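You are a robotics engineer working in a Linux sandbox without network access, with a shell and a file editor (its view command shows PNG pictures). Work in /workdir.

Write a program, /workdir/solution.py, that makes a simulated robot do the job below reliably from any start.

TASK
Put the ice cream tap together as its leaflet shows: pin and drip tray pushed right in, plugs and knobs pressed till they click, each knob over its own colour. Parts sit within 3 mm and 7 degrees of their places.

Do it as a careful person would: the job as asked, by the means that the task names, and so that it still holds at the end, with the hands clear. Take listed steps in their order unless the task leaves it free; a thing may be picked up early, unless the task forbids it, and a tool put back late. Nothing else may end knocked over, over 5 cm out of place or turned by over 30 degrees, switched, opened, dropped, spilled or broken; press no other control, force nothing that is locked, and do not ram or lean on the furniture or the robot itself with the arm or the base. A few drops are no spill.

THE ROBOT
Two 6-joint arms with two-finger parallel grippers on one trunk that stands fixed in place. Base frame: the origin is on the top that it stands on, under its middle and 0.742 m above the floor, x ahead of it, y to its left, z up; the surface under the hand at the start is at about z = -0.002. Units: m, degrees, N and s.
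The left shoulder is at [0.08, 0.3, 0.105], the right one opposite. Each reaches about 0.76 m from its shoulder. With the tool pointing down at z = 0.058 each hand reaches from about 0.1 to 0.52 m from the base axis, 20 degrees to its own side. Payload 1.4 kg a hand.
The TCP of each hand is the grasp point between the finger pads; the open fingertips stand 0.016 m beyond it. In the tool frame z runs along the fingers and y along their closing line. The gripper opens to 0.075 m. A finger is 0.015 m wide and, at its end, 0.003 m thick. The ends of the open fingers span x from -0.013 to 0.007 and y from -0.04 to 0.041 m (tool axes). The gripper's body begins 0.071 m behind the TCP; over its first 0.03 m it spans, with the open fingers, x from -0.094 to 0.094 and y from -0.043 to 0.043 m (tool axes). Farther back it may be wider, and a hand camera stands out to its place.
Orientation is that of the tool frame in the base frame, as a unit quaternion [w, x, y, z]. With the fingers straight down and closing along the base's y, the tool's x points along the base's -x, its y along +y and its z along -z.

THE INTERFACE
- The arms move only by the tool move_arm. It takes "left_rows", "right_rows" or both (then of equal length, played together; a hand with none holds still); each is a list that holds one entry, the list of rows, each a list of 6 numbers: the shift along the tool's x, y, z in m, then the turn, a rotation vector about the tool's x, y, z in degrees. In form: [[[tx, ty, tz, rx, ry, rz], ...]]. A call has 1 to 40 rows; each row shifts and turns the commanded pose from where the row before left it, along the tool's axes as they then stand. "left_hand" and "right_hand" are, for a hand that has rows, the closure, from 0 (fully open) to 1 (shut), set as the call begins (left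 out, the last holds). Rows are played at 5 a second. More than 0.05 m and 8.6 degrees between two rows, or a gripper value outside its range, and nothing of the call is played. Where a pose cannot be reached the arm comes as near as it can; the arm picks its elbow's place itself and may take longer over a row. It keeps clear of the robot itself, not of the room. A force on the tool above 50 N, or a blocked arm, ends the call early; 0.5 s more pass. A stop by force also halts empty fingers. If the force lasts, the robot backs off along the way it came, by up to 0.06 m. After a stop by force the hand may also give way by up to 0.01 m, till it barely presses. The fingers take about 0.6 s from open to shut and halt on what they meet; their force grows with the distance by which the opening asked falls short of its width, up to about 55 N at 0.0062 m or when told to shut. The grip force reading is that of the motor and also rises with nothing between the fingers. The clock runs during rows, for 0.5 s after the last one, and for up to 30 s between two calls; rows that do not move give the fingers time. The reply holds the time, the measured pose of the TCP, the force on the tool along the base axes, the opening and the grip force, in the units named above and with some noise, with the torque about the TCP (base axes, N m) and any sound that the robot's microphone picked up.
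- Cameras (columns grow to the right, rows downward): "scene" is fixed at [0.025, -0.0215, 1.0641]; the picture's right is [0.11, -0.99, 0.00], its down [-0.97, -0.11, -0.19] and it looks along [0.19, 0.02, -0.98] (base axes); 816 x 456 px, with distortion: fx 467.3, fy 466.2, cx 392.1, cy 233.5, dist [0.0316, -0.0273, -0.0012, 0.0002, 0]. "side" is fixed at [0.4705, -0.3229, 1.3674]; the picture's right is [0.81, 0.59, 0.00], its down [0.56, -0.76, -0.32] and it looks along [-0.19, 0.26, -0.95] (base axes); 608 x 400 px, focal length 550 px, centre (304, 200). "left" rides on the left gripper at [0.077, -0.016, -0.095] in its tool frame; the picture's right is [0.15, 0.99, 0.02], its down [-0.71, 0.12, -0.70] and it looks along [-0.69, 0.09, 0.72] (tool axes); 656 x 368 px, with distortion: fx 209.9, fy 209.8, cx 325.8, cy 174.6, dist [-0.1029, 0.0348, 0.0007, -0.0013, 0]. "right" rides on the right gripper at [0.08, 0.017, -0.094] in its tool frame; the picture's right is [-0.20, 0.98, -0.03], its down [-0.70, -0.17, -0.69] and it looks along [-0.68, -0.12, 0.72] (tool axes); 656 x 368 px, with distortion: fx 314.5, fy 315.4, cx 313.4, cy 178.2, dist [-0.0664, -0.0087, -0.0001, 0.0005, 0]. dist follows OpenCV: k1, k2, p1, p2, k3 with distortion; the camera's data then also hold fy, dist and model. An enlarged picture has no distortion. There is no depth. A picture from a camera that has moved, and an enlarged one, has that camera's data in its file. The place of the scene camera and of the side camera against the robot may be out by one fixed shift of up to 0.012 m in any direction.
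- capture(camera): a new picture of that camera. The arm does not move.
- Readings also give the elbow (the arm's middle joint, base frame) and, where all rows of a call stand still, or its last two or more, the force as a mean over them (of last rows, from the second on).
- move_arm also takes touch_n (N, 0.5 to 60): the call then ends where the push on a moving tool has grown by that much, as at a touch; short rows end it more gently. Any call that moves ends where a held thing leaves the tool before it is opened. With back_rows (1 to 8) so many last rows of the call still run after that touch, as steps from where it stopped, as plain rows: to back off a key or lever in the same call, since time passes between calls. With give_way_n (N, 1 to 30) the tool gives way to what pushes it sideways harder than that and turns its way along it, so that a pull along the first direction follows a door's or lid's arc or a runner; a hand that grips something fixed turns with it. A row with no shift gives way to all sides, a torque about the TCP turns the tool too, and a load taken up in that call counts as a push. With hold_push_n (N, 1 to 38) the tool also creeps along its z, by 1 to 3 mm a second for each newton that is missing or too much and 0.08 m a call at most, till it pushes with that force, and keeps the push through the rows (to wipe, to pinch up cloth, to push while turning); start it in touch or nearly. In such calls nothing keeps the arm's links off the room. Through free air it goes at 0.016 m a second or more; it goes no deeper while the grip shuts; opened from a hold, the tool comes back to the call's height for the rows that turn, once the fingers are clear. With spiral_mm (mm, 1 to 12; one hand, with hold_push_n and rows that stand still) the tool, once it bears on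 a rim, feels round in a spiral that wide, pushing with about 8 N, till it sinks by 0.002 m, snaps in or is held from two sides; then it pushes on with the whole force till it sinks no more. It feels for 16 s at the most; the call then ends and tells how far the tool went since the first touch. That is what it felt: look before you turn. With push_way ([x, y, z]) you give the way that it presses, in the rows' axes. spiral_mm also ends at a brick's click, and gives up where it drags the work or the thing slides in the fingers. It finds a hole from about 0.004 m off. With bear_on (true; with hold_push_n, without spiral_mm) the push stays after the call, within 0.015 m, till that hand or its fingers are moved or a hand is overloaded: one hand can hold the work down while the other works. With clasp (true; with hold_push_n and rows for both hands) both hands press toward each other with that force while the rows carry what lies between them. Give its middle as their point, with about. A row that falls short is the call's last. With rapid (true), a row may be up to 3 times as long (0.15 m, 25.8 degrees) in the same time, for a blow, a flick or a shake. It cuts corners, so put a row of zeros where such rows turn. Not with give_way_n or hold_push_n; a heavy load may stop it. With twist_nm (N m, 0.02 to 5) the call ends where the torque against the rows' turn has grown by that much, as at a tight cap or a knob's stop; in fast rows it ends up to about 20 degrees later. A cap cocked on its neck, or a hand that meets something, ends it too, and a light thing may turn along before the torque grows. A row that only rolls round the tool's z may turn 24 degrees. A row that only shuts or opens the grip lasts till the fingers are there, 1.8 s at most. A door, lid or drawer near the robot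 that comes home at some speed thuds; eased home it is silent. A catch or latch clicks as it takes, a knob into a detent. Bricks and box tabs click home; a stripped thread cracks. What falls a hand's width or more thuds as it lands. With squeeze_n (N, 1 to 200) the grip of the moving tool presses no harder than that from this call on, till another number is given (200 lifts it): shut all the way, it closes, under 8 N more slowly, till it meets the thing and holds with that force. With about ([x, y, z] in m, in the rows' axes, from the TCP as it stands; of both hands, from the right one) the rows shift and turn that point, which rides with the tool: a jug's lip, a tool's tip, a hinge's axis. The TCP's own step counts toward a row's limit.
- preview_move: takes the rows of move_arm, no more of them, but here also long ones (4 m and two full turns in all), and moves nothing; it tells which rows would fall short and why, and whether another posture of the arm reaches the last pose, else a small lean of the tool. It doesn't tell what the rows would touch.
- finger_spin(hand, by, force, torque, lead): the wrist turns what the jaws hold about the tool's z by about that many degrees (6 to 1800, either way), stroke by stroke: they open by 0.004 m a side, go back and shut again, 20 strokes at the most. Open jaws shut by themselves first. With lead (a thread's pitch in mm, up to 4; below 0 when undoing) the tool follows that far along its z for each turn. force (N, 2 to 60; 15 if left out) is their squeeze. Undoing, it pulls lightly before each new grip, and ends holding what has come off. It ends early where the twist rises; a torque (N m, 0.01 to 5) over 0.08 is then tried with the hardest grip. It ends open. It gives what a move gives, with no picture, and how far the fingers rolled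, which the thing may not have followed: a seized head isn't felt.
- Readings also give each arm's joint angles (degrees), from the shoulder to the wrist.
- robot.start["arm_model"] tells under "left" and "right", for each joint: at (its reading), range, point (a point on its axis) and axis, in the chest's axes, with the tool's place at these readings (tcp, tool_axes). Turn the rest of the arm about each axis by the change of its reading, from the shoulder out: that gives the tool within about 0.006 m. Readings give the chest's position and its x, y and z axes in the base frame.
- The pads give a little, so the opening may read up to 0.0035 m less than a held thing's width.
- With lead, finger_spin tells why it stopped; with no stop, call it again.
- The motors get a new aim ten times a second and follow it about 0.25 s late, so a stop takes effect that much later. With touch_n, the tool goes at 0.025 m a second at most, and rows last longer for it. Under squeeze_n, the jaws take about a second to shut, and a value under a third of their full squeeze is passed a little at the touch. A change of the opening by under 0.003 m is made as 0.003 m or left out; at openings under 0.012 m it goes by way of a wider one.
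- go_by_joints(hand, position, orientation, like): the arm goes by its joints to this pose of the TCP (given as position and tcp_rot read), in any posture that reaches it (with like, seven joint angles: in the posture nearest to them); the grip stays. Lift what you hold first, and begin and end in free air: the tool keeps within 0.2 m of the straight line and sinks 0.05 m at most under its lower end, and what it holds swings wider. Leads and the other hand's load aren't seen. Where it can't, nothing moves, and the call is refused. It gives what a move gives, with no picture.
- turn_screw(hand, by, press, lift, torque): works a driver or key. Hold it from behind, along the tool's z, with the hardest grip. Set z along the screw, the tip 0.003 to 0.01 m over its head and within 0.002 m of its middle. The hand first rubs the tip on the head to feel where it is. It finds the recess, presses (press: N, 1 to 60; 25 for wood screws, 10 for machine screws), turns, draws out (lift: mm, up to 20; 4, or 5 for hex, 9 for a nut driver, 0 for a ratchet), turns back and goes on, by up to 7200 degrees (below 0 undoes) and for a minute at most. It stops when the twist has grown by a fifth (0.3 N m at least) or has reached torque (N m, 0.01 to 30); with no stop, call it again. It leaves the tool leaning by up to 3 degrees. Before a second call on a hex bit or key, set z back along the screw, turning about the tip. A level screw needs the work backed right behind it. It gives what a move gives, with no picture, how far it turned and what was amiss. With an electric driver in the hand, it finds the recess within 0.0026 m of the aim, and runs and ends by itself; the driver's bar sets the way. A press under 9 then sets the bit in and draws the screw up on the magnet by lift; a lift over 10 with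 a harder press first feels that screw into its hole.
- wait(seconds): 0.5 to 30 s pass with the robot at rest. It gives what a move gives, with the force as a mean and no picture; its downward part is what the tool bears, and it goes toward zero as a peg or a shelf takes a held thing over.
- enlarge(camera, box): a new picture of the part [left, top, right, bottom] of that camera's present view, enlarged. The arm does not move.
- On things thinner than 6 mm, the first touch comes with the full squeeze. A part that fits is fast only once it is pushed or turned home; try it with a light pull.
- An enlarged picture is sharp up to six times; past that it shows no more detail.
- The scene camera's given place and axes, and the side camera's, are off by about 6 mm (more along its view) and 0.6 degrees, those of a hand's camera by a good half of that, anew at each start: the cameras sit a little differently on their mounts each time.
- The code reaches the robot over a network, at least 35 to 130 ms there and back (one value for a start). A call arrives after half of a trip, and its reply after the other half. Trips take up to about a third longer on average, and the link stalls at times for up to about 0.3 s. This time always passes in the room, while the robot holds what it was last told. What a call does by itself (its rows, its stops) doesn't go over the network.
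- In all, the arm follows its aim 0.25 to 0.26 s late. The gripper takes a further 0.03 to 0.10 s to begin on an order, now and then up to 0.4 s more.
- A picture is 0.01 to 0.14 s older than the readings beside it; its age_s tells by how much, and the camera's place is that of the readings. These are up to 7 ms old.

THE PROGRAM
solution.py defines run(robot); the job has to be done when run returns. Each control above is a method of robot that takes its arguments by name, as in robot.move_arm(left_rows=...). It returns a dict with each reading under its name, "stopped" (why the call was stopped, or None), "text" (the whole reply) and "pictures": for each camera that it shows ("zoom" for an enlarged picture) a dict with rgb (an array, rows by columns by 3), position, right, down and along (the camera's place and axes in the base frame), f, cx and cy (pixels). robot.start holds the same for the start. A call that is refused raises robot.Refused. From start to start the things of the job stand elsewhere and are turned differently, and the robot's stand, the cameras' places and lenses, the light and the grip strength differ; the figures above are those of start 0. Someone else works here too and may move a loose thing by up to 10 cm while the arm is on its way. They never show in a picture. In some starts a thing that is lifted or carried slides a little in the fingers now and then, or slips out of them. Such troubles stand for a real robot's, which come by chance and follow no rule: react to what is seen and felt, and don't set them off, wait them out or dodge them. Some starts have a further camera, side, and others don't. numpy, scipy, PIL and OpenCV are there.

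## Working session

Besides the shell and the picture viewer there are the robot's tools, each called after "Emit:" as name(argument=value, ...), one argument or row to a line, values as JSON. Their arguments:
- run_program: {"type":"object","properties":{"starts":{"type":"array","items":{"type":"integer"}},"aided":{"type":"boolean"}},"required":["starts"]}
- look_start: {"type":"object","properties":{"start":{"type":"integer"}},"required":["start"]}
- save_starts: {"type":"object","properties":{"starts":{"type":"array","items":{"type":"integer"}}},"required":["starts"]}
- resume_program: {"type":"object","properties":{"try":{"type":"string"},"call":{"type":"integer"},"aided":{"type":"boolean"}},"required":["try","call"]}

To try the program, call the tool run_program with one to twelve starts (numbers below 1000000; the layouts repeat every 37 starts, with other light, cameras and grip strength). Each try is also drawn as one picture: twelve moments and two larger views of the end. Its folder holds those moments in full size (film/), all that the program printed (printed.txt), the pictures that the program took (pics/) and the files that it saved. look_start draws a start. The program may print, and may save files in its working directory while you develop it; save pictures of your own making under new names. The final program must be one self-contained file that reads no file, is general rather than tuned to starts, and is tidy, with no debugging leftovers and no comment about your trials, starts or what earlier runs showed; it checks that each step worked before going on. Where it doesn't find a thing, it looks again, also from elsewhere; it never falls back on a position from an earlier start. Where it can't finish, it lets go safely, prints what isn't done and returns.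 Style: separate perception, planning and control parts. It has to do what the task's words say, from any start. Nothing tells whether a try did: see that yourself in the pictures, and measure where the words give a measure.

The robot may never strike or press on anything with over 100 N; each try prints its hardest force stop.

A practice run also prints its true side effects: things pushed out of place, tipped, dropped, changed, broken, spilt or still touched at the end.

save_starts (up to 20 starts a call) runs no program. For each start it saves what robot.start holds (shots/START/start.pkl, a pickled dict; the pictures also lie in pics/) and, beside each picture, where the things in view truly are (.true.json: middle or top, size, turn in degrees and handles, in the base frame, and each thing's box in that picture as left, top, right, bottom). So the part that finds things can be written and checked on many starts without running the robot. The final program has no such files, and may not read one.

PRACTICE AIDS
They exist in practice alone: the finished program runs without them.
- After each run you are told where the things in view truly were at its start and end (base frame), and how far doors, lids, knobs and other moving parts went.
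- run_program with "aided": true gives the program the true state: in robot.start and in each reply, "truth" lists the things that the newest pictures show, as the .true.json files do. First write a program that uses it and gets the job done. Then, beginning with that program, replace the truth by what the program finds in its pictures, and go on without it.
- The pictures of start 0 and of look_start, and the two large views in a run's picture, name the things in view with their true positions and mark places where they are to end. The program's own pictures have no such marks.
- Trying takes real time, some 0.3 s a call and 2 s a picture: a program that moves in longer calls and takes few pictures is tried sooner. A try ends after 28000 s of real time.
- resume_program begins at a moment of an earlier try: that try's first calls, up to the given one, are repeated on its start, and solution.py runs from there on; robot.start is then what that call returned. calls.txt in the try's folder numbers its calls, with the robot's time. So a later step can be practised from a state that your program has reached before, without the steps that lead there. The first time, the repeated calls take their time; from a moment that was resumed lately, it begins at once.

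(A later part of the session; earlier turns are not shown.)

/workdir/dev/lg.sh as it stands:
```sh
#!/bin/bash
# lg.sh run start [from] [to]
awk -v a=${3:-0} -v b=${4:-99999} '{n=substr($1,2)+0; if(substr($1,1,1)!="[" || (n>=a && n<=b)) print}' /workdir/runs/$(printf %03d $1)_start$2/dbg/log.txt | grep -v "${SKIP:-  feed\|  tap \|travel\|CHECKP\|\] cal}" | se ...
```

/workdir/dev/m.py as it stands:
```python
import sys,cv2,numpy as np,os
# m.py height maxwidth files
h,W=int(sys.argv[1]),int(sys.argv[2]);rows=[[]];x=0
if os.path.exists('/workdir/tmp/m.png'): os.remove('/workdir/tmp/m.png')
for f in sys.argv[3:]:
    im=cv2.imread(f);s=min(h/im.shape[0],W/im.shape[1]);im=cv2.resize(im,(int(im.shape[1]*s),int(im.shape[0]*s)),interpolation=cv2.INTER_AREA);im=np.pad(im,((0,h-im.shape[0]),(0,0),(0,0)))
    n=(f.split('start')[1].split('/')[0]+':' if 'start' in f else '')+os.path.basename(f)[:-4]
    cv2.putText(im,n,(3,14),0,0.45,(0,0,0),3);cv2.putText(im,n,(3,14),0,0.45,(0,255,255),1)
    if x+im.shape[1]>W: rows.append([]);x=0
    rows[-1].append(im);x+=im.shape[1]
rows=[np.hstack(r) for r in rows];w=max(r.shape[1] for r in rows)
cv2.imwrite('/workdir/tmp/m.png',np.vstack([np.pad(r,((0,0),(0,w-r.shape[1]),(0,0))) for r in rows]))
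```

```bash
cd /workdir && grep -n "transfer" runs/021_start{2,7,12,6,4,11,8}/dbg/log.txt | cut -c1-220 | head -50; dev/lg.sh 21 2 145 175
```

```text
runs/021_start2/dbg/log.txt:64:[64 174s] transfer valve [  0.  -55.   62.6] right 0.9 lean 30 None
runs/021_start2/dbg/log.txt:108:[111 239s] transfer valve [ 0.   0.  62.6] right 1.2 lean 30 None
runs/021_start2/dbg/log.txt:153:[160 305s] transfer valve [ 0.  55.  62.6] left 0.1 lean -170 (66, array([ 0.073,  0.11 , -0.009]), 0.02586580082033574, 0.01)
runs/021_start7/dbg/log.txt:90:[60 160s] transfer valve [  0.  -55.   62.6] right 0.7 lean 30 None
runs/021_start7/dbg/log.txt:135:[109 232s] transfer valve [ 0.   0.  62.6] right 0.7 lean 30 None
runs/021_start7/dbg/log.txt:180:[164 308s] transfer valve [ 0.  55.  62.6] right 0.1 lean -170 (62, array([ 0.12 ,  0.075, -0.004]), 0.028021527933120863, 0.01)
runs/021_start12/dbg/log.txt:61:[60 166s] transfer valve [  0.  -55.   62.6] right 1.3 lean 30 None
runs/021_start12/dbg/log.txt:110:[119 242s] transfer valve [ 0.   0.  62.6] right 1.5 lean 50 None
runs/021_start12/dbg/log.txt:156:[170 311s] transfer valve [ 0.  55.  62.6] right 3.7 lean -150 (66, array([ 0.115,  0.105, -0.008]), 0.026476469432321605, 0.005)
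runs/021_start6/dbg/log.txt:78:[60 163s] transfer valve [  0.  -55.   62.6] right 0.8 lean 30 None
runs/021_start6/dbg/log.txt:122:[109 231s] transfer valve [ 0.   0.  62.6] right 0.9 lean 30 None
runs/021_start6/dbg/log.txt:167:[160 300s] transfer valve [ 0.  55.  62.6] right 1.2 lean 40 None
runs/021_start6/dbg/log.txt:240:[255 519s] transfer valve [ 0.  55.  62.6] right 5.3 lean -60 (1, array([ 0.075,  0.11 , -0.005]), 0.025363288051938774, 0.01)
runs/021_start6/dbg/log.txt:255:[282 568s] transfer valve [ 0.  55.  62.6] right 1.4 lean 40 None
runs/021_start6/dbg/log.txt:304:[336 643s] transfer plug [ 40.  -55.   92.3] left 5.2 lean 80 None
runs/021_start6/dbg/log.txt:359:[405 752s] transfer plug [40.  55.  92.3] left 2.6 lean -50 None
runs/021_start6/dbg/log.txt:421:[480 873s] transfer lever [-33.   55.  114.6] left 0.8 lean 30 None
runs/021_start6/dbg/log.txt:471:[539 940s] transfer lever [-33.    0.  114.6] right 2.5 lean 45 None
runs/021_start6/dbg/log.txt:517:[591 1011s] transfer lever [-33.  -55.  114.6] right 1.9 lean 15 None
runs/021_start6/dbg/log.txt:577:[651 1089s] transfer pin [-33.   73.3 124.4] right 3.2 lean -80 None
runs/021_start6/dbg/log.txt:655:[744 1210s] transfer cocoa knob [-33.  -55.  170.8] left 5.0 lean -60 None
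runs/021_start6/dbg/log.txt:712:[824 1360s] transfer cocoa knob [-33.  -55.  170.8] right 0.8 lean 30 None
runs/021_start6/dbg/log.txt:763:[885 1444s] transfer berry knob [-33.    0.  170.8] left 2.3 lean 100 None
runs/021_start6/dbg/log.txt:814:[948 1540s] transfer vanilla knob [-33.   55.  170.8] left 1.3 lean 80 None
runs/021_start6/dbg/log.txt:866:[1012 1640s] transfer drip tray [-43.   0.   8.] right 0.8 lean 0 None
runs/021_start4/dbg/log.txt:61:[60 165s] transfer valve [ 0.   0.  62.6] left 3.7 lean 60 None
runs/021_start4/dbg/log.txt:112:[117 244s] transfer valve [ 0.  55.  62.6] left 0.8 lean 30 None
runs/021_start4/dbg/log.txt:156:[167 306s] transfer valve [  0.  -55.   62.6] left 0.1 lean 170 (66, array([ 0.217, -0.125, -0.005]), 0.025207531860179294, 0.01)
runs/021_start11/dbg/log.txt:63:[60 159s] transfer valve [  0.  -55.   62.6] right 1.5 lean 20 None
runs/021_start11/dbg/log.txt:107:[107 224s] transfer valve [ 0.  55.  62.6] left 1.2 lean 40 None
runs/021_start11/dbg/log.txt:156:[161 288s] transfer valve [ 0.   0.  62.6] right 0.1 lean -170 (66, array([ 0.112, -0.108, -0.004]), 0.02483338924646037, 0.01)
runs/021_start8/dbg/log.txt:92:[60 163s] transfer valve [  0.  -55.   62.6] right 0.9 lean 30 None
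runs/021_start8/dbg/log.txt:143:[114 250s] transfer valve [ 0.   0.  62.6] right 1.8 lean 50 None
runs/021_start8/dbg/log.txt:199:[178 431s] transfer valve [ 0.   0.  62.6] right 2.1 lean 50 None
runs/021_start8/dbg/log.txt:262:[247 628s] transfer valve [ 0.  55.  62.6] left 2.1 lean 20 None
runs/021_start8/dbg/log.txt:311:[304 696s] transfer valve [ 0.   0.  62.6] left 0.1 lean -170 (66, array([ 0.17 , -0.145, -0.006]), 0.025560296767204418, 0.01)
[153 297s] held 0.51 38 [-0.1 0. 0.1 -0. 0.3 -0. ] [0.51 0.54 0.55 0.13 0.32 0.11 0.14]
[153 297s] offset [-1.059 0.995 0.434]
[160 305s] seated 0.65 49 [-0.48 1.176 0.396]
[160 305s] transfer valve [0. 55. 62.6] left 0.1 lean -170 (66, ([0.073, 0.11 , -0.009]), 0.02586580082033574, 0.01)
[162 311s] recognise valve 0.63 -1.0 [0.405 0.167 0.034] (0.63, ([1.9, -0.9, 0. , -0. , 0. , 3.3]))
[169 319s] picked valve miss 1.0 width 24.6
[172 322s] held 0.53 124 [-0.3 0.1 -0.6 -0.2 -0.2 0. ] [0.53 0.56 0.56 0.42 0.58 0.42 0.42]
[172 322s] SETBACK the valve cannot be put down as it is held
[173 324s] SETBACK the valve cannot be put down as it is held
[174 325s] SETBACK the valve cannot be put down as it is held
[175 326s] SETBACK the valve cannot be put down as it is held
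```

```bash
cd /workdir && cat src/c_models.py && grep -n "recognise valve" runs/021_start{2,7,12,0,10}/dbg/log.txt | cut -c1-200; ls runs/021_start2/dbg | head -50
```

```text
from b_shapes import *

# ======================================================================================
# The tap, its parts and the gripper, in millimetres at their usual size.
# The tap's frame: origin on the table under the middle bore, x to the back, y to the left.
# ======================================================================================

TOP, FRONT, PLATE = 114.6, -60.0, 8.0
ROWS = (55.0, 0.0, -55.0)
PLUG_X, HINGE_X, HINGE_Z = 40.0, -33.0, 9.8
LUG_INNER, LUG_OUTER, SHOULDER = 10.75, 19.65, 54.6
HOLES = np.array([(0, y, 13.25) for y in ROWS] + [(PLUG_X, y, 8.25) for y in ROWS[::2]])
BASE = corners((-92, -99.6, 0), (61.5, 99.6, PLATE))
STAND = [Box(BASE[0], BASE[-1], None, 1.2), Box((-7.3, -81, PLATE - 0.3), (56, 81, 53), None, 0.5)]
STAND += [Box((-55.8, y - 2.3, PLATE - 0.3), (-8, y + 2.3, 17.7), None, 0.8) for y in (-84.7, 84.7)]
FLAVOURS = ('vanilla', 'berry', 'cocoa')


def label(y, colour):
    return Patch((FRONT - 0.2, y, TOP - 24.5), (0, 0, 15), (0, 25, 0), colour)


def tap_shapes(flavours=(None,) * 3):
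    shapes = [Box((FRONT, -90, TOP - 62.9), (58, 90, TOP), None, 3.4, creases=False)]
    shapes += [Mouth((x, y, TOP), EZ, radius, 'black', 1.55, 1.7) for x, y, radius in HOLES]
    for y, flavour in zip(ROWS, flavours):
        shapes.append(label(y, flavour))
        for right, left in ((y - LUG_OUTER, y - LUG_INNER), (y + LUG_INNER, y + LUG_OUTER)):
            shapes.append(Box((-46, right, TOP - 0.25), (-20, left, TOP + 20.8), None, 0.8))
            shapes.append(Mouth((HINGE_X, right, TOP + HINGE_Z), -EY, 5, None))
    return shapes


def finger_shapes(side):
    """One finger; y counts from its pad. Each cut is z, the greatest and least x, the inner and outer y."""
    cuts = [(16, 7, -5.9, 0.02, 2.74), (12, 7.1, -9.55, 0.07, 3.38), (-12.15, 7.29, -29.2, 0.74, 7.74),
            (-42, 8.27, -61.6, 3.73, 19.5)]
    faces = [[(a, side * near, z), (a, side * far, z), (b, side * far, z), (b, side * near, z)]
             for z, a, b, near, far in cuts]
    return [Prism(faces[k], faces[k + 1], 'black', (k == 0, False)) for k in range(3)]


def octagon(radius, z):
    return ring((np.arange(8) + 0.5) * math.pi / 4) * radius + EZ * z


FINGERS = {side: finger_shapes(side) for side in (-1, 1)}
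PALM = [Box((-100, -72, -95), (10, 72, -42), None)]
WRIST = [Box((-85, -40, -260), (-5, 40, -95), None), Box((-5, -38, -140), (105, 38, -85), None)]


class Kind:
    """A kind of part. `middle` is the height of its bulk; `fold` is how often it looks the same in one
    turn about its z; `rests` are the turns (degrees about x, then y) in which it can lie on the table;
    `grips` are the points at which to pinch it, and `width` is its width there."""

    def __init__(self, name, shapes, middle, fold, rests, grips, width):
        self.name, self.shapes, self.fold = name, shapes, fold
        self.grips, self.width = np.array(grips, float), width
        self.colour = next((shape.colour for shape in shapes if shape.colour not in (None, 'shade')), None)
        self.skin = skin_of(shapes)
        outlines = np.concatenate([shape.edges(900 * level(k * math.pi / 3), 4)[0] for shape in shapes for k in range(3)])
        self.cover = outlines[np.unique(np.floor(outlines / 11), axis=0, return_index=True)[1]]
        self.middle = middle * EZ
        self.radius = float(np.linalg.norm(self.skin - self.middle, axis=1).max())
        self.rests = [rot_about(1, y * DEG) @ rot_about(0, x * DEG) for x, y in rests]
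        self.turns = spin(np.arange(fold) * 2 * math.pi / fold)

    def resting(self, rest, place, yaw, scale):
        """Its pose when it lies with its middle over a place on the table."""
        turn = rot_about(2, yaw) @ self.rests[rest]
        lift = -((self.skin - self.middle) @ self.rests[rest][2]).min()
        return pose(turn, place + (EZ * lift - turn @ self.middle) * scale * MM)

    def flip(self, scale):
        """The change of its pose that swaps its two ends."""
        return pose(rot_about(0, math.pi), EZ * self.skin[:, 2].max() * scale * MM)

    def yaws(self, rest, step):
        """The turns on the table in which it looks different."""
        upright = abs(self.rests[rest][2, 2]) > 0.9
        return spaced(0, 2 * math.pi / (self.fold if upright else 1), step)


ROUND = 24
VALVE = Kind('valve', [Round([(0, 10.9), (1.8, 12.9), (56.4, 12.9), (56.4, 5.9), (69, 5.9), (69, 12.9), (84.9, 12.9),
                              (86.2, 11.6)], 'blue')], 43, ROUND, [(0, 0), (0, 90), (0, 180)], [(0, 0, 76)], 26)
PLUG = Kind('plug', [Round([(0, 7), (1, 7.9), (22.3, 7.9), (22.3, 10.8), (37.5, 10.8), (38.5, 9.8)], 'orange')],
            21, ROUND, [(0, 83), (0, 0), (0, 180)], [(0, 0, 30.5)], 21.6)
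KNOBS = {flavour: Kind(flavour + ' knob', [Round([(0, 12.1), (0.4, 12.5), (30, 12.5), (34, 8.5)], flavour, True),
                                           Mouth((0, 0, 0), -EZ, 5.7, None)],
                       17, ROUND, [(0, 90), (0, 0), (0, 180)], [(0, 0, 17)], 25)
         for flavour in FLAVOURS}
LEVER = Kind('lever', [Box((-12, -10, 0), (12, 10, 20), None, 1), Box((11, -5.7, 6.4), (26.5, 5.7, 13), None, 1),
                       Round([(20, 6), (SHOULDER, 6), (SHOULDER, 4.3), (62.5, 4.4), (64, 3.2)], None, True),
                       Mouth((0, 10, 10), EY, 3.35, 'shade'), Mouth((0, -10, 10), -EY, 3.35, 'shade', 1.6, 1.6)],
             12, 1, [(0, 0), (90, 0), (-90, 0), (0, -90)], [(0, 0, 42)], 12)
LEVER_BERTH = [Round([(25, 10), (68, 10)], None)]
PIN = Kind('pin', [Round([(0, 1.6), (6, 3), (149.5, 3)], None), Prism(octagon(9.9, 149.5), octagon(9.9, 174), 'black')],
           162, 8, [(0, 87.5)], [(0, 0, 162), (0, 0, 166)], 18.3)
TRAY = Kind('drip tray', [Box((-34, -80.3, 0), (34, 80.3, 20.5), 'black', 3.5, creases=False)],
            10, 2, [(0, 0)], [(-32.5, y, 14) for y in (0, -25, 25)], 3.2)
STOCK = {TRAY: 1, VALVE: 3, PLUG: 2, **dict.fromkeys(KNOBS.values(), 1), PIN: 1, LEVER: 3}


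class Seat:
    """A part's place in the tap, and the way into it. Counted back from home, the part first meets the
    tap at `entry`, stays in by itself from `caught` on, and is let go at `release`. `lead` is its end
    that goes in first; `tail` is where it is pushed. It is carried in `lift` above what it will lie on."""

    def __init__(self, kind, place, way, entry, caught, release, lead, tail, axes=None, clicks=False, lift=0.0):
        self.kind, self.place, self.way, self.axes, self.clicks = kind, np.array(place, float), way, axes, clicks
        self.entry, self.caught, self.release, self.lift = entry, caught, release, lift
        self.lead, self.tail = np.array(lead, float), np.array(tail, float)
        across = EX if way[1] else EY
        self.sideways = np.array([across, np.cross(way, across) * (kind.fold > 2)])
        self.part, self.done, self.clicked = None, False, False


def leaflet_steps(flavours):
    """The seats, step by step as the leaflet shows them."""
    return [[Seat(VALVE, (0, y, TOP - 52), -EZ, 52, 40, 0, (0, 0, 0), (0, 0, 86)) for y in ROWS],
            [Seat(PLUG, (PLUG_X, y, TOP - 22.3), -EZ, 22.3, 15.5, 7.5, (0, 0, 0), (0, 0, 38.5), clicks=True)
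             for y in ROWS[::2]],
            [Seat(LEVER, (HINGE_X, y, TOP), EX, 25, 2.5, 0, (20, 0, 10), (-12, 0, 12), lift=0.7) for y in ROWS],
            [Seat(PIN, (HINGE_X, 73.3, TOP + HINGE_Z), EY, 149.5, 12, 7, (0, 0, 0), (0, 0, 174), rot_about(0, math.pi / 2))],
            [Seat(KNOBS[flavour], (HINGE_X, y, TOP + 56.2), -EZ, 8, 4.5, 2, (0, 0, 0), (0, 0, 34), clicks=True)
             for y, flavour in zip(ROWS, flavours)],
            [Seat(TRAY, (-43, 0, PLATE), EX, 50, 46, 42, (34, 0, 10), (-34, 0, 11), lift=2.0)]]
runs/021_start2/dbg/log.txt:66:[66 186s] recognise valve 0.69 1.0 [0.166 0.089 0.034] (0.69, array([-0.8,  1.7,  0.6, -0. ,  0.2,  5.7]))
runs/021_start2/dbg/log.txt:110:[114 245s] recognise valve 0.71 1.0 [ 0.435 -0.193  0.034] (0.6, array([-0.6, -1.6,  0.3, -0. ,  0.1,  3.6]))
runs/021_start2/dbg/log.txt:155:[162 311s] recognise valve 0.63 -1.0 [0.405 0.167 0.034] (0.63, array([ 1.9, -0.9,  0. , -0. ,  0. ,  3.3]))
runs/021_start7/dbg/log.txt:93:[63 175s] recognise valve 0.44 1.0 [ 0.141 -0.066  0.043] (0.44, array([-1.1,  2. ,  0.4, -0. ,  0.1,  5.7]))
runs/021_start7/dbg/log.txt:137:[112 241s] recognise valve 0.67 1.0 [ 0.12  -0.003  0.043] (0.67, array([-0.2,  1.9,  0.4,  0.2,  0.3,  2.1]))
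runs/021_start7/dbg/log.txt:182:[167 315s] recognise valve 0.64 -1.0 [ 0.124 -0.149  0.044] (0.64, array([ 0.3, -0.1, -0.6, -0. ,  0.2,  3.2]))
runs/021_start12/dbg/log.txt:63:[63 176s] recognise valve 0.66 1.0 [ 0.522 -0.19   0.037] (0.66, array([-0.5,  1.4,  0.4, -0. ,  0.1,  2.5]))
runs/021_start12/dbg/log.txt:113:[124 256s] recognise valve 0.61 1.0 [0.325 0.24  0.037] (0.61, array([-0. ,  3.5,  0.7,  0.1,  0.2,  2.5]))
runs/021_start12/dbg/log.txt:158:[173 317s] recognise valve 0.76 -1.0 [ 0.534 -0.099  0.037] (0.76, array([ 0.7, -1.7,  0.1, -0. ,  0. ,  0.1]))
runs/021_start0/dbg/log.txt:74:[58 158s] recognise valve 0.77 1.0 [ 0.334 -0.135  0.038] (0.77, array([-1.5,  0.8,  0.1,  0. , -0. ,  0.2]))
runs/021_start0/dbg/log.txt:118:[108 230s] recognise valve 0.64 1.0 [0.161 0.193 0.039] (0.49, array([-4.5,  2.1,  1.2, -0. ,  0. ,  4.6]))
runs/021_start0/dbg/log.txt:173:[170 318s] recognise valve 0.68 1.0 [0.443 0.155 0.038] (0.68, array([ 0.2, -1.5,  0.4,  0.1, -0.1,  3.4]))
runs/021_start10/dbg/log.txt:64:[62 177s] recognise valve 0.72 1.0 [0.349 0.124 0.034] (0.72, array([-1.7,  0.3,  0.3,  0.1,  0.1,  2.6]))
runs/021_start10/dbg/log.txt:108:[112 240s] recognise valve 0.71 1.0 [0.617 0.219 0.034] (0.71, array([-1.4,  1.9,  0.1,  0.1, -0.1,  1.7]))
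runs/021_start10/dbg/log.txt:161:[176 322s] recognise valve 0.66 1.0 [ 0.153 -0.124  0.035] (0.38, array([  0.6,   0.1,  89.6,   9.5, 179.7,  -0.2]))
runs/021_start10/dbg/log.txt:164:[178 324s] recognise valve 0.64 1.0 [ 0.153 -0.124  0.035] (0.64, array([ 0.1, -0. ,  0.1, -0. ,  0. ,  4.7]))
0056_survey.pkl
0060_rec.jpg
0060_recognise.pkl
0064_ck.pkl
0064_map.png
0064_rec.jpg
0064_recognise.pkl
0066_rec.jpg
0066_recognise.pkl
0075_held.jpg
0075_watch_held.pkl
0081_held.jpg
0081_watch_held.pkl
0085_held.jpg
0085_watch_held.pkl
0104_held.jpg
0104_watch_held.pkl
0111_ck.pkl
0111_seated.jpg
0111_watch_seated.pkl
0114_rec.jpg
0114_recognise.pkl
0124_held.jpg
0124_watch_held.pkl
0131_held.jpg
0131_watch_held.pkl
0134_held.jpg
0134_watch_held.pkl
0153_held.jpg
0153_watch_held.pkl
0160_ck.pkl
0160_seated.jpg
0160_watch_seated.pkl
0162_rec.jpg
0162_recognise.pkl
0172_held.jpg
0172_watch_held.pkl
calls.txt
log.txt
```

```bash
cd /workdir && cat src/g_world.py
```

```text
from f_table import *

# ======================================================================================
# Perception: all that is known of the bench, and how new pictures change it
# ======================================================================================

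PINCH = shift(10 * MM * EZ)
SURE = 0.52
FOOT = np.array([0.037, 0.1, 0.056])


def least_support(kind):
    """How well pictures must bear a part out for it to count as seen. Bare metal has edges all over."""
    return 0.4 if kind.colour is None else 0.27


class World:
    def __init__(self, start):
        self.arms = [Arm(hand, start) for hand in HANDS]
        self.calibration = Calibration(self.arms)
        self.shapes, self.flavours, self.tap_known = tap_shapes(), None, False
        self.parts, self.overview, self.mishaps = [], None, []
        self.clutter, self.covered = np.zeros(MAP_SHAPE, np.float32), np.ones(MAP_SHAPE, bool)

    @property
    def table(self):
        return self.calibration.state[2]

    @property
    def scale(self):
        return self.calibration.scale

    def other(self, arm):
        return self.arms[arm is self.arms[0]]

    def on_tap(self, points):
        return apply(self.calibration.tap, np.asarray(points, float) * self.scale * MM)

    def way(self, seat):
        return self.calibration.tap[:3, :3] @ seat.way

    def seat_frame(self, seat, short=0.0):
        return self.calibration.tap @ pose(seat.axes, (seat.place - seat.way * short) * self.scale * MM)

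    def offset(self, seat, part):
        """How far a part is short of its seat and beside the way in (mm), and by how much it is turned."""
        frame = inverse(self.calibration.tap) @ part.frame
        home = pose(seat.axes, seat.place)
        miss = apply(frame, seat.lead * self.scale * MM) / (self.scale * MM) - apply(home, seat.lead)
        axis = 2 if part.kind.fold > 2 else 0
        turned = angle_between(frame[:3, axis], home[:3, axis])
        return -miss @ seat.way, norm(np.cross(miss, seat.way)), max(turned, angle_between(frame[:3, 2], home[:3, 2]))

    def loose(self, kind):
        return [part for part in self.parts if part.kind is kind and part.seat is None and part.in_hand is None]

    def tap_node(self, traced=False):
        return Node(self.calibration.tap, shapes=self.shapes, scale=self.scale, traced=traced)

    def part_nodes(self, without=None):
        return [part.node(self.scale) for part in self.parts if part is not without]

    def blockers(self, without=None):
        return [self.tap_node()] + self.part_nodes(without)

    def note(self, reply):
        for arm in self.arms:
            before = arm.q
            arm.note(reply)
            self.calibration.travelled(arm, norm(arm.q - before))
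            if arm.held:
                arm.held.frame = arm.tool @ arm.held.in_hand

    def heights(self, without=None):
        """The height of everything over the table, but for one part and for what the hands hold."""
        heights = self.clutter.copy()
        heights[footprint(ring(np.arange(12) * math.pi / 6) * 0.06)] = 0.03
        heights[footprint(self.on_tap(BASE))] = PLATE * MM * self.tap_known
        nodes = [self.tap_node()] * self.tap_known
        parts = [part for part in self.parts if part is not without and part.in_hand is None]
        nodes += [part.node(self.scale) for part in parts]
        if not any(part.kind is PIN and part.seat for part in self.parts):
            nodes += [Node(part.frame, shapes=LEVER_BERTH, scale=self.scale) for part in parts if part.kind is LEVER and part.seat]
        for node in nodes:
            centre, radius = ball_around(tuple(node.shapes))
            centre = apply(node.frame, centre * self.scale * MM)
            cells = np.argwhere(footprint(centre + corners((-1, -1, 0), (1, 1, 0)) * radius * self.scale * MM))
            eye = centre * [1, 1, 0] + EZ * (self.table + 20)
            tops = 20 * (1 - first_hit([node], eye, place_of(cells, self.table) - eye))
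            np.maximum.at(heights, tuple(cells.T), tops)
        return heights

    # The tap and the arms

    def learn_cameras(self, views):
        for arm in self.arms:
            own = [view for view in views if view.arm is arm]
            arm.white = colour_cast(own)
            for view in own:
                view.rgb /= arm.white.astype(np.float32)
            self.calibration.set_bracket(arm, find_bracket(arm, own))

    def sight_tap(self, view, frame, play, blockers=()):
        """How well a view bears out the tap near this pose, and the sighting. Valves and plugs that are
        home count as marks of the tap."""
        view.anchor(play)
        nodes, move = [Node(frame, shapes=self.shapes, scale=self.scale), *blockers], frame @ inverse(self.calibration.tap)
        for part in self.parts:
            if part.kind in (VALVE, PLUG) and part.seat and part.seat.done:
                spread = np.array([0.25, 0.25, 0.5, 0, 0, 0]) * MM
                nodes.append(Node(move @ self.seat_frame(part.seat), spread, part.kind.shapes, self.scale))
            else:
                nodes.append(Part(part.kind, move @ part.frame if part.seat else part.frame).node(self.scale))
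        fit([view], nodes, min(play, 5 * MM), 0.3 * MM)
        points = sum(node.points for node in nodes)
        support = sum(node.support * node.points for node in nodes) / points if points > 50 else 0.0
        if points > 50: log('  tap', view.arm.hand, round(support, 2), points, (self.calibration.miss(self.calibration.state, view.sighting(nodes[0])) / [MM, MM, MM, DEG, DEG, DEG]).round(1))  # DEV
        return support, view.sighting(nodes[0])

    def seek_tap(self, view, rough):
        """The sighting of the tap in a view from a camera that may be tilted by several degrees, or None."""
        top, best = apply(rough, TOP * self.scale * MM * EZ), (SURE, None)
        for tilt in [0 * EZ, *(4 * DEG * ring(np.arange(6) * math.pi / 3)), *(8 * DEG * ring(np.arange(10) * math.pi / 5))]:
            found = self.sight_tap(view, turned_about(rough, rot(tilt), top), 20 * MM)
            best = max(best, found, key=lambda option: option[0])
            if best[0] > SURE + 0.1:
                break
        return best[1]

    def absorb(self, sightings, rounds=2):
        """Refines the calibration; the parts in the tap go with the tap."""
        before = self.calibration.tap
        self.calibration.absorb(sightings, rounds)
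        self.carry_with_tap(before)

    def carry_with_tap(self, before):
        for part in self.parts:
            if part.seat:
                part.frame = self.calibration.tap @ inverse(before) @ part.frame

    def match_tap(self, view):
        """The tap's rough pose from its edges in one view, sought around where it stood. It may be None."""
        tap, best = self.calibration.tap, (0.3, None)
        for x, y in itertools.product((-0.07, 0, 0.07), repeat=2):
            middle = self.on_tap((0, 0, TOP - 10)) + [x, y, 0]
            if not view.shows(view.project(middle), 20):
                continue
            matcher = Matcher(view, middle, 0.05, 0.16, 3 * MM)
            for turn in np.arange(-35, 36, 7) * DEG:
                node = Node(shift([x, y, 0]) @ tap @ spin(turn), shapes=self.shapes, scale=self.scale)
                score, move = matcher.best(node)
                if score > best[0]:
                    best = score, shift(view.on_level(view.project(middle + move), middle[2]) - middle) @ node.frame
        return best[1]

    def find_tap(self, views, moved=True):
        """Finds the tap wherever it stands. Tells whether it was seen."""
        sightings, frame = [], None
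        for view in views:
            view.anchor()
            rough = None if self.overview else spot_tap(view, self.table, self.scale)
            if rough is None and self.tap_known:
                rough = frame if self.overview and len(sightings) > 1 else self.match_tap(view)
            found = None if rough is None else self.seek_tap(view, rough)
            if found:
                sightings, frame = sightings + [found], rough
        if sightings and moved:
            before = self.calibration.tap
            self.calibration.state[[0, 1, 3]] = *frame[:2, 3], heading(frame[:3, 0])
            self.calibration.loosen_tap(0.05)
            self.carry_with_tap(before)
            self.tap_known = True
        self.absorb(sightings, 6)
        return bool(sightings)

    def track_tap(self, views, play, least, blockers=()):
        """Refines the calibration by the views that bear the tap out by `least`. Gives the arm of each."""
        found = [self.sight_tap(view, self.calibration.tap, play, blockers) for view in views]
        sightings = [sighting for support, sighting in found if support > least]
        if self.overview and sightings and min(map(self.calibration.slip, sightings)) > 2.5 * MM:
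            self.calibration.loosen_tap(0.01)
        self.absorb(sightings, 2 + 2 * (len(views) > 2))
        for view in views:
            view.anchor()
        return [sighting[0] for sighting in sightings]

    def read_labels(self, views):
        """The flavours of the three labels from left to right, or None where the views leave it open."""
        likes, blockers = np.zeros((3, 3)), self.blockers()
        spots = np.array([(FRONT - 1, y, TOP - 24.3 + z) for y in range(-20, 21, 4) for z in (-11, -8, 8, 11)])
        for view, (row, y) in itertools.product(views, enumerate(ROWS)):
            points, eye = self.on_tap(spots + EY * y), view.camera.frame[:3, 3]
            pixels = view.project(points)
            shown = view.shows(pixels) & (first_hit(blockers + view.gripper, eye, points - eye) > 1)
            if unit(points[0] - eye) @ self.calibration.tap[:3, 0] > 0.25:
                likes[row] += [np.mean(likeness(sample(view.rgb, pixels), flavour) * shown) for flavour in FLAVOURS]
        rated = sorted((likes[range(3), order].sum(), order) for order in itertools.permutations(range(3)))
        if rated[-1][0] > 1.3 * rated[-2][0] + 0.3:
            self.flavours = [FLAVOURS[k] for k in rated[-1][1]]
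            self.shapes = tap_shapes(self.flavours)
        return self.flavours

    # The table

    def take_stock(self, views):
        """Starts afresh with the loose parts that a round of views shows. Gives those known before."""
        untouched, former = self.overview is None, [part for part in self.parts if not part.seat]
        self.overview = Overview(views, self.tap_node(), self.table)
        self.parts = [part for part in self.parts if part.seat]
        for kind in STOCK:
            wanted = self.missing(kind)
            if wanted:
                rests = [0] if kind is LEVER and untouched else range(len(kind.rests))
                self.parts += find_parts(self.overview, kind, wanted, self.scale, self.explained(3 * MM), rests)[:wanted]
        self.draw_map()
        return former

    def missing(self, kind):
        return STOCK[kind] - sum(part.kind is kind for part in self.parts)

    def explained(self, margin):
        mask = footprint(self.on_tap(BASE), margin)
        for arm in self.arms:
            mask |= footprint(arm.kinematics.base + corners(-FOOT, FOOT), margin)
        for part in self.parts:
            mask |= footprint(part.skin(self.scale), margin)
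        return mask

    def draw_map(self):
        self.clutter, self.covered = self.overview.heights(self.explained(13 * MM))
        for arm in self.arms:
            foot = footprint(arm.kinematics.base + ring(np.arange(12) * math.pi / 6) * [0.08, 0.14, 0])
            self.clutter[foot] = np.minimum(self.clutter[foot], 0.02)

    def recognise(self, kind, views, place, radius, expected=None):
        """The part of this kind that close views show near a place on the table, or None."""
        blockers = self.blockers(expected)
        part = match_part(kind, views, np.array([*place[:2], self.table]), radius, self.scale, blockers,
                          range(len(kind.rests)))
        if expected:
            same = refine_part(expected, views, self.scale, blockers, 5 * MM)
            part = same if same.support > part.support - (0.1 if expected.support > 0.6 else 0.02) else part
        log('recognise', kind.name, round(part.support, 2), round(part.frame[2, 2], 1), part.middle(self.scale), expected and (round(same.support, 2), (twist_between(expected.frame, part.frame) / [MM, MM, MM, DEG, DEG, DEG]).round(1)))  # DEV
        show('rec', views, [part.node(self.scale, [])] + blockers)  # DEV
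        return part if part.support > 0.4 else None

    # Parts in a hand and in the tap

    def drop(self, arm):
        """Takes the part that has left a hand to lie on the table below it."""
        part, arm.held = arm.held, None
        part.frame, part.in_hand = shift(EZ * (self.table - part.skin(self.scale)[:, 2].min())) @ part.frame, None

    def likely_slips(self, views):
        """The few slides and turns between the pads that best explain views of a held part."""
        part, tool = views[0].arm.held, views[0].tool
        slides = np.array([(x, 0, z) for x in np.arange(-24, 25, 1.5) for z in np.arange(-24, 25, 1.5)]) * MM
        tilts = np.arange(-90, 91, 5) * DEG
        matchers = [Matcher(view, part.middle(self.scale), 0.03, part.kind.radius * MM, MM) for view in views]
        matchers[0].hide(views[0].gripper[:3])
        scores = -0.1 * np.abs(tilts)[:, None] - 3 * np.linalg.norm(slides, axis=1)
        for row, tilt in zip(scores, tilts):
            frame = tool.frame @ PINCH @ pose(rot_about(1, tilt)) @ inverse(PINCH) @ part.in_hand
            node = Node(frame, shapes=part.kind.shapes, scale=self.scale)
            row += sum(matcher.rate(node, self.blockers(part), slides @ tool.frame[:3, :3].T) for matcher in matchers)
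        peaks = np.argwhere(scores == ndimage.maximum_filter(scores.reshape(len(tilts), 33, 33), 5).reshape(scores.shape))
        return [pose(rot_about(1, tilts[i]), slides[j]) for i, j in peaks[np.argsort(-scores[tuple(peaks.T)])[:5]]]

    def fit_held(self, views, in_hand, slack, reach, slip=np.eye(4)):
        """The held part's node, fitted from this pose in the hand after a slip."""
        part = views[0].arm.held
        for view in views:
            view.anchor(0.5 * MM * (len(views) > 1))
        spread = np.array([4 * MM, 0.7 * MM, 4 * MM, 2 * DEG, 8 * DEG, 2 * DEG]) * (0.4 if part.kind is TRAY else 1)
        grip = Node(PINCH @ slip, spread * slack, parent=views[0].tool)
        roll = [0, 0, 0, 0, 0, 10 * DEG * slack * (part.kind is LEVER)]
        held = Node(inverse(PINCH) @ in_hand, roll, part.kind.shapes, self.scale, parent=grip)
        held.shaded = True
        fit(views, [held, self.tap_node(len(views) > 1)] + self.part_nodes(part), reach)
        return held

    def watch_held(self, views, slack):
        """Refines how the part lies in the hand that took the first view. `slack` (1 at most) is how
        unsure that is. Tells whether the views show the part."""
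        arm = views[0].arm
        part = arm.held
        best = self.fit_held(views, part.in_hand, slack, (3 + 4 * slack) * MM)
        others = [self.fit_held(views, part.in_hand, 1, 10 * MM)]
        if best.support < 0.6:
            others += [self.fit_held(views, part.in_hand, 1, 3 * MM, slip) for slip in self.likely_slips(views)]
        if part.kind.fold == ROUND and slack == 1 and len(views) > 1:
            others.append(self.fit_held(views, part.in_hand @ part.kind.flip(self.scale), 1, 5 * MM))
        first = best.support  # DEV
        best = max([best] + others, key=lambda node: node.support + 0.07 * (node is best))
        log('held', round(best.support, 2), best.points, (twist_between(inverse(PINCH), inverse(PINCH) @ inverse(arm.tool_at(views[0].q)) @ best.frame @ inverse(part.in_hand)) / [MM, MM, MM, DEG, DEG, DEG]).round(1), np.round([first] + [n.support for n in others], 2))  # DEV
        show('held', views, [best, self.tap_node(len(views) > 1)] + self.part_nodes(part))  # DEV
        seen = best.support > least_support(part.kind)
        if seen:
            part.in_hand = inverse(arm.tool_at(views[0].q)) @ best.frame
            part.frame = arm.tool @ part.in_hand
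        return seen

    def watch_seated(self, seat, views):
        """Refines where a part sits that was put in its seat. Tells whether the views show it."""
        part, best = seat.part, None
        way, short = self.way(seat), self.offset(seat, seat.part)[0]
        home = min(self.seat_frame(seat) @ part.kind.turns, key=lambda frame: norm(frame - part.frame))
        guesses = [(home, 0.35)] + [(shift(way * advance * self.scale * MM) @ part.frame, 1.0)
                                    for advance in sorted(np.arange(short, -8 - 24 * (part.kind is LEVER), -5), key=abs)[:14]]
        blockers = self.blockers(part)
        for frame, play in guesses:
            spread = np.column_stack([np.diag([1.5 * MM] * 3 + [3 * DEG] * 3) * play, np.r_[way @ frame[:3, :3] * 0.01, 0, 0, 0]])
            node = Node(frame, spread, part.kind.shapes, self.scale)
            node.shaded = part.kind is TRAY
            fit(views, [node] + blockers, 4 * MM)
            if best is None or node.support > best.support + 0.01:
                best = node
        seen = best.support > least_support(part.kind)
        if seen:
            part.frame = best.frame
        log('seated', round(best.support, 2), best.points, np.array(self.offset(seat, part)) / [1, 1, DEG])  # DEV
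        show('seated', views, [best] + blockers)  # DEV
        return seen
```

```bash
cd /workdir && python3 dev/m.py 300 500 runs/021_start2/dbg/0066_rec.jpg runs/021_start2/dbg/0162_rec.jpg runs/021_start2/dbg/0172_held.jpg runs/021_start7/dbg/0167_rec.jpg runs/021_start12/dbg/0173_rec.jpg runs/021_start12/dbg/0124_rec.jpg; cat src/f_table.py
```

```text
from e_calibration import *

# ======================================================================================
# Perception: a map of the table, and the parts on it
# ======================================================================================

CELL, MAP_CORNER, MAP_SHAPE = 2.5 * MM, np.array([-0.2, -0.9]), (420, 720)
LEAFLET_WIDTH, LEAFLET_HEIGHT = 0.43, 0.28


def cell_of(points):
    cells = np.clip(np.round((points[..., :2] - MAP_CORNER) / CELL).astype(int), 0, np.array(MAP_SHAPE) - 1)
    return cells[..., 0], cells[..., 1]


def place_of(cells, height):
    flat = MAP_CORNER + CELL * np.asarray(cells, float)
    return np.concatenate([flat, np.full(flat.shape[:-1] + (1,), height)], -1)


def disc(radius):
    steps = np.arange(-int(radius), int(radius) + 1)
    return (np.hypot(steps[:, None], steps) <= radius).astype(np.uint8)


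def footprint(points, margin=0.0):
    mask = np.zeros(MAP_SHAPE, np.uint8)
    hull = cv2.convexHull(np.round((points[:, 1::-1] - MAP_CORNER[::-1]) / CELL * 16).astype(np.int32))
    cv2.fillConvexPoly(mask, hull, 1, shift=4)
    return cv2.dilate(mask, disc(margin / CELL)) > 0


def from_above(view, image, height):
    """An image with the view's outline, laid on the map at that height."""
    back, zoom = inverse(view.camera.frame), np.array(image.shape[1::-1]) / view.size
    lens = np.diag([*(view.focal * zoom), 1])
    lens[:2, 2] = (view.centre + 0.5) * zoom - 0.5
    plane = np.column_stack([back[:3, 1] * CELL, back[:3, 0] * CELL, apply(back, [*MAP_CORNER, height])])
    return cv2.warpPerspective(image, lens @ plane, MAP_SHAPE[::-1], flags=cv2.WARP_INVERSE_MAP | cv2.INTER_NEAREST)


class Part:
    """A part of the tap: on the table, in a hand or in its seat."""

    def __init__(self, kind, frame, support=1.0):
        self.kind, self.frame, self.support = kind, frame, support
        self.seat, self.in_hand = None, None

    def node(self, scale, spread=None):
        return Node(self.frame, spread, self.kind.shapes, scale, traced=spread is not None)

    def skin(self, scale):
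        return apply(self.frame, self.kind.skin * scale * MM)

    def middle(self, scale):
        return apply(self.frame, self.kind.middle * scale * MM)


def find_boards(points, table, facing):
    """The boards (leaflets) that lean back about that way: the lower and upper corners of each."""
    boards = []
    headings, slopes = np.meshgrid(facing + np.arange(-15, 16, 1.0) * DEG, np.arange(56, 76, 2.5) * DEG)
    normals = (ring(headings) - EZ / np.tan(slopes)[..., None]).reshape(-1, 3)
    points = points - table * EZ
    for _ in range(7):
        high = points[points[:, 2] > 0.02]
        votes = np.array([np.bincount(np.clip(high @ n / 0.004, 0, 249).astype(int), minlength=250) for n in normals])
        votes[:, [0, -1]] = 0
        best, offset = np.unravel_index(ndimage.uniform_filter1d(votes * 1.0, 3).argmax(), votes.shape)
        back, slope, offset = level(headings.flat[best]), math.tan(slopes.flat[best]), (offset + 0.5) * 0.004
        along, behind = np.cross(EZ, back), points @ normals[best] - offset
        strips = np.round(points @ along / 0.005).astype(int) + 300
        counts = np.bincount(strips[(np.abs(behind) < 0.008) & (points[:, 2] > 0.035)], minlength=600)
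        runs, _ = ndimage.label(ndimage.binary_closing(ndimage.binary_opening(counts >= 5, [1] * 2), [1] * 10))
        run = np.flatnonzero(runs == np.bincount(runs, counts * (runs > 0)).argmax())
        within = (strips >= run[0] - 3) & (strips <= run[-1] + 3)
        on_it = points[within & (np.abs(behind) < 0.008), 2]
        if runs.any() and (on_it > 0.06).sum() > 60 and ((on_it > 0.02) & (on_it < 0.06)).sum() > 60 and len(run) > 24:
            ends = (run[[0, -1]] + [-301, -299]) * 0.005
            far = int(ends.sum() > 0)
            ends[far] += (2 * far - 1) * max(LEAFLET_WIDTH - np.ptp(ends), 0)
            boards.append(np.array([[back * (offset + z / slope) + along * end + EZ * (table + z) for end in ends]
                                    for z in (0, LEAFLET_HEIGHT)]))
            points = points[~within | (behind < -0.02)]
        else:
            points = points[~within | (np.abs(behind) > 0.008)]
    return boards


class Overview:
    """What a set of views says about each place on the table."""

    def __init__(self, views, tap, table):
        self.views, self.table, self.blockers = views, table, [tap]
        self.small = [cv2.resize(view.rgb, None, fx=0.5, fy=0.5, interpolation=cv2.INTER_AREA) for view in views]
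        self.clear = [self.unblocked(view, small) for view, small in zip(views, self.small)]
        self.agreement, self.surface = self.sweep()
        cells = np.argwhere((self.agreement > 0.22) & ~footprint(apply(tap.frame, skin_of(tap.shapes) * MM), 0.03))
        cloud = place_of(cells, table) + EZ * self.surface[tuple(cells.T)][:, None]
        self.boards = find_boards(cloud, table, heading(tap.frame[:3, 0]))
        for board in self.boards:
            face = np.vstack([board[0], board[1, ::-1]]) / MM
            self.blockers.append(Node(np.eye(4), shapes=[Prism(face, face - 5 * EZ, None)], traced=False))
        self.clear = [self.unblocked(view, small) for view, small in zip(views, self.small)]
        self.plain = [self.plain_grey(small) * clear for small, clear in zip(self.small, self.clear)]
        self.seen, votes = self.count(self.clear, 0), self.count(self.plain, 0)
        bare = ndimage.binary_opening((votes >= 1) & (votes >= 0.26 * self.seen), disc(1.5))
        labels, _ = ndimage.label(bare)
        self.bare = bare & (np.bincount(labels.ravel())[labels] * CELL ** 2 > 0.07 ** 2)

    def unblocked(self, view, small):
        coarse = np.moveaxis(np.mgrid[2:view.size[1]:4, 2:view.size[0]:4], 0, -1)[..., ::-1]
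        rays = view.rays(coarse).reshape(-1, 3)
        clear = np.isinf(first_hit(view.gripper + self.blockers, view.camera.frame[:3, 3], rays)) & (rays[:, 2] < -0.3)
        return cv2.erode(cv2.resize(clear.reshape(coarse.shape[:2]).astype(np.uint8), small.shape[1::-1]), disc(3.2))

    @staticmethod
    def plain_grey(small):
        smooth, grey = cv2.GaussianBlur(small, (0, 0), 0.6), small.mean(2)
        slope = np.hypot(*(cv2.Sobel(np.log(smooth + 20), -1, k, 1 - k) for k in (0, 1))).max(2) / 8
        plain = (slope < 0.028) & (np.linalg.norm(tint_of(smooth), axis=2) < 0.15) & (grey > 0.4 * np.percentile(grey, 70))
        return cv2.morphologyEx(plain.astype(np.uint8), cv2.MORPH_OPEN, disc(3.2))

    def count(self, images, height):
        return sum(from_above(view, image, self.table + height) for view, image in zip(self.views, images))

    def sweep(self):
        """For each place, how well the views' fine detail agrees at the best height, and that height."""
        details = []
        for small, clear in zip(self.small, self.clear):
            logs = np.log(small + 30)
            detail = cv2.GaussianBlur(logs, (0, 0), 0.7) - cv2.GaussianBlur(logs, (0, 0), 2.25)
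            detail /= np.sqrt(cv2.GaussianBlur((detail ** 2).sum(2), (0, 0), 2.5) + 0.03 ** 2)[..., None]
            details.append(np.dstack([detail * clear[..., None], clear]).astype(np.float32))
        best, surface = np.zeros((2,) + MAP_SHAPE, np.float32)
        for height in np.arange(0, 0.22, 0.004):
            total, squares = np.zeros((2,) + MAP_SHAPE + (4,), np.float32)
            for view, detail in zip(self.views, details):
                laid = from_above(view, detail, self.table + height)
                total += laid
                cv2.accumulateSquare(laid, squares)
            pairs = total * total - squares
            score = cv2.blur(cv2.transform(pairs, np.float32([[1, 1, 1, 0]])) / (pairs[..., 3] + 6), (7, 7))
            surface[score > best] = height
            best = np.maximum(best, score)
        return best, surface

    def hull(self, tables):
        """For each place, the height of the lowest line of sight over it to one of these pixels."""
        heights = np.full(MAP_SHAPE, 0.12, np.float32)
        for height in np.arange(0.115, 0, -0.005):
            heights[self.count(tables, height) >= 1] = height
        return heights

    def heights(self, explained):
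        """How high the things may be that are not explained: each no higher than the lowest line of
        sight over it to bare table. Shadows and tape hide no more table than they cover, and are left
        out. Also gives the places that are not bare."""
        onto_bare = [self.bare[cell_of(view.on_level(np.moveaxis(np.indices(clear.shape), 0, -1)[..., ::-1] * 2 + 0.5,
                                                     self.table))] * clear for view, clear in zip(self.views, self.clear)]
        heights = self.hull([cv2.dilate(plain * bare, disc(1)) for plain, bare in zip(self.plain, onto_bare)])
        clutter = ndimage.binary_opening(~self.bare & ~explained & (self.seen >= 2), disc(2.3))
        breadth = cv2.dilate(ndimage.distance_transform_edt(clutter).astype(np.float32) * CELL, disc(10))
        relief = cv2.dilate(cv2.blur((heights - self.hull(onto_bare)) * clutter, (5, 5)), disc(10))
        self.relief = relief  # DEV
        heights = np.minimum(heights, 3.5 * breadth - 0.015) * ((relief > 0.007) | (breadth > 0.028))
        heights = np.maximum(heights, self.surface * (self.agreement > 0.4))
        heights = cv2.medianBlur((heights * clutter * (heights > 0.021)).astype(np.float32), 5)
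        for board in self.boards:
            cells = np.argwhere(footprint(board.reshape(4, 3), 5 * MM))
            rise = (board[1, 0] - board[0, 0]) * [1, 1, 0]
            heights[tuple(cells.T)] = 0.02 + LEAFLET_HEIGHT * (place_of(cells, 0) - board[0, 0]) @ rise / (rise @ rise)
        return heights, ~(self.bare | explained)

    @staticmethod
    def glitter(small):
        logs = np.log(small.mean(2) + 20)
        detail = cv2.blur(np.abs(logs - cv2.GaussianBlur(logs, (0, 0), 2)), (5, 5))
        return ramp(detail, 0.015, 0.06) * ramp(np.linalg.norm(tint_of(small), axis=2), 0.3, 0.15)

    def share(self, test, heights):
        """The share of views in which each place passes a test, at each of these heights."""
        images = [(test(small) * clear).astype(np.float32) for small, clear in zip(self.small, self.clear)]
        return np.array([self.count(images, z) / (self.count(self.clear, z) + 0.7) for z in heights])

    def leads(self, kind, taken):
        """Places outside those taken where a part of this kind may lie, the likeliest first."""
        if kind.colour in TINTS:
            share = self.share(lambda small: likeness(small, kind.colour), [0.012])[0]
        elif kind.colour == 'black':
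            share = self.share(lambda small: ramp(small.max(2) / np.percentile(small, 70), 0.6, 0.4), [0.01])[0]
        else:
            shares = self.share(self.glitter, [0.008, 0.02, 0.035, 0.05])
            share = shares.min(0) + 0.3 * shares[:2].min(0)
        share = (share * ~taken).astype(np.float32)
        inner, outer = {TRAY: (20, 70), LEVER: (3, 20)}.get(kind, (5, 25))
        peak = cv2.GaussianBlur(share, (0, 0), inner * MM / CELL) - cv2.GaussianBlur(share, (0, 0), outer * MM / CELL)
        near_bare = ndimage.distance_transform_edt(~self.bare) * CELL < outer * MM + 0.015
        cells = np.argwhere((peak == cv2.dilate(peak, disc(7))) & (peak > 0.12) & near_bare & ~taken)
        return place_of(cells[np.argsort(-peak[tuple(cells.T)])], self.table)


def resting_spread(frame, slide, turn, sink=1.0 * MM, tilt=0.5 * DEG):
    """The spread of a part that may slide and turn on the table."""
    return np.kron(np.eye(2), frame[:3, :3].T) @ np.diag([slide, slide, sink, tilt, tilt, turn])


def open_views(views, point, radius, blockers):
    """The views that show most of a ball, the sharpest first."""
    points, rated = point + np.vstack([ring(np.arange(8) * math.pi / 4), 0 * EZ]) * radius, []
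    for view in views:
        eye = view.camera.frame[:3, 3]
        shown = view.shows(view.project(points)) & (first_hit(view.gripper + blockers, eye, points - eye) > 1)
        if shown.mean() > 0.6:
            rated.append((shown.mean() ** 3 * view.focal / norm(point - eye), view))
    return [view for _, view in sorted(rated, key=lambda pair: -pair[0])]


def match_part(kind, views, place, radius, scale, blockers, rests):
    """The part of this kind that best explains the views near a place on the table."""
    middle = kind.resting(0, place, 0, scale) @ shift(kind.middle * scale * MM)
    radius += 0.025 * (kind is TRAY) + 0.015 * (kind is LEVER and len(rests) > 1)
    reach = 10 * MM if kind is TRAY else 3 * MM
    matchers = [Matcher(view, middle[:3, 3], radius, 1.3 * kind.radius * MM, 1.2 * MM) for view in views]
    guesses = []
    for rest in rests:
        for yaw in kind.yaws(rest, min(15 * DEG, 6 / kind.radius)):
            node = Node(kind.resting(rest, place, yaw, scale), shapes=kind.shapes, scale=scale)
            found = [matcher.best(node, blockers) for matcher in matchers]
            guesses.append((sum(score for score, _ in found), node.frame, found))
    best = None
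    for _, frame, found in sorted(guesses, key=lambda guess: -guess[0])[:4]:
        centre = apply(frame, kind.middle * scale * MM)
        view, (_, move) = max(zip(views, found), key=lambda pair: pair[1][0])
        frame = shift(view.on_level(view.project(centre + move), centre[2]) - centre) @ frame
        part = refine_part(Part(kind, frame), views, scale, blockers, reach)
        if best is None or part.support > best.support:
            best = part
    return best


def refine_part(part, views, scale, blockers, reach):
    node = part.node(scale, resting_spread(part.frame, 10 * MM, 20 * DEG))
    for view in views:
        view.anchor(0.8 * MM if len(views) > 1 else 0.0)
    fit(views, [node] + blockers, reach, 0.4 * MM)
    for view in views:
        view.anchor()
    return Part(part.kind, node.frame, node.support)


def find_parts(overview, kind, wanted, scale, taken, rests):
    """Parts of a kind outside the places that are taken, the surest first."""
    found, tried = [], taken.copy()
    for place in overview.leads(kind, taken)[:wanted + 17]:
        views = open_views(overview.views, place + 0.012 * EZ, min(kind.radius, 40) * MM, overview.blockers)[:3]
        if len(views) >= 2 and not tried[cell_of(place)]:
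            part = match_part(kind, views, place, (12 + 0.15 * kind.radius) * MM, scale, overview.blockers, rests)
            if part.support > 0.3 and tried[cell_of(apply(part.frame, kind.cover * scale * MM))].mean() < 0.2:
                found.append(part)
                tried |= footprint(part.skin(scale), 4 * MM)
        if sum(part.support > 0.5 for part in found) >= wanted:
            break
    return sorted(found, key=lambda part: -part.support)
```

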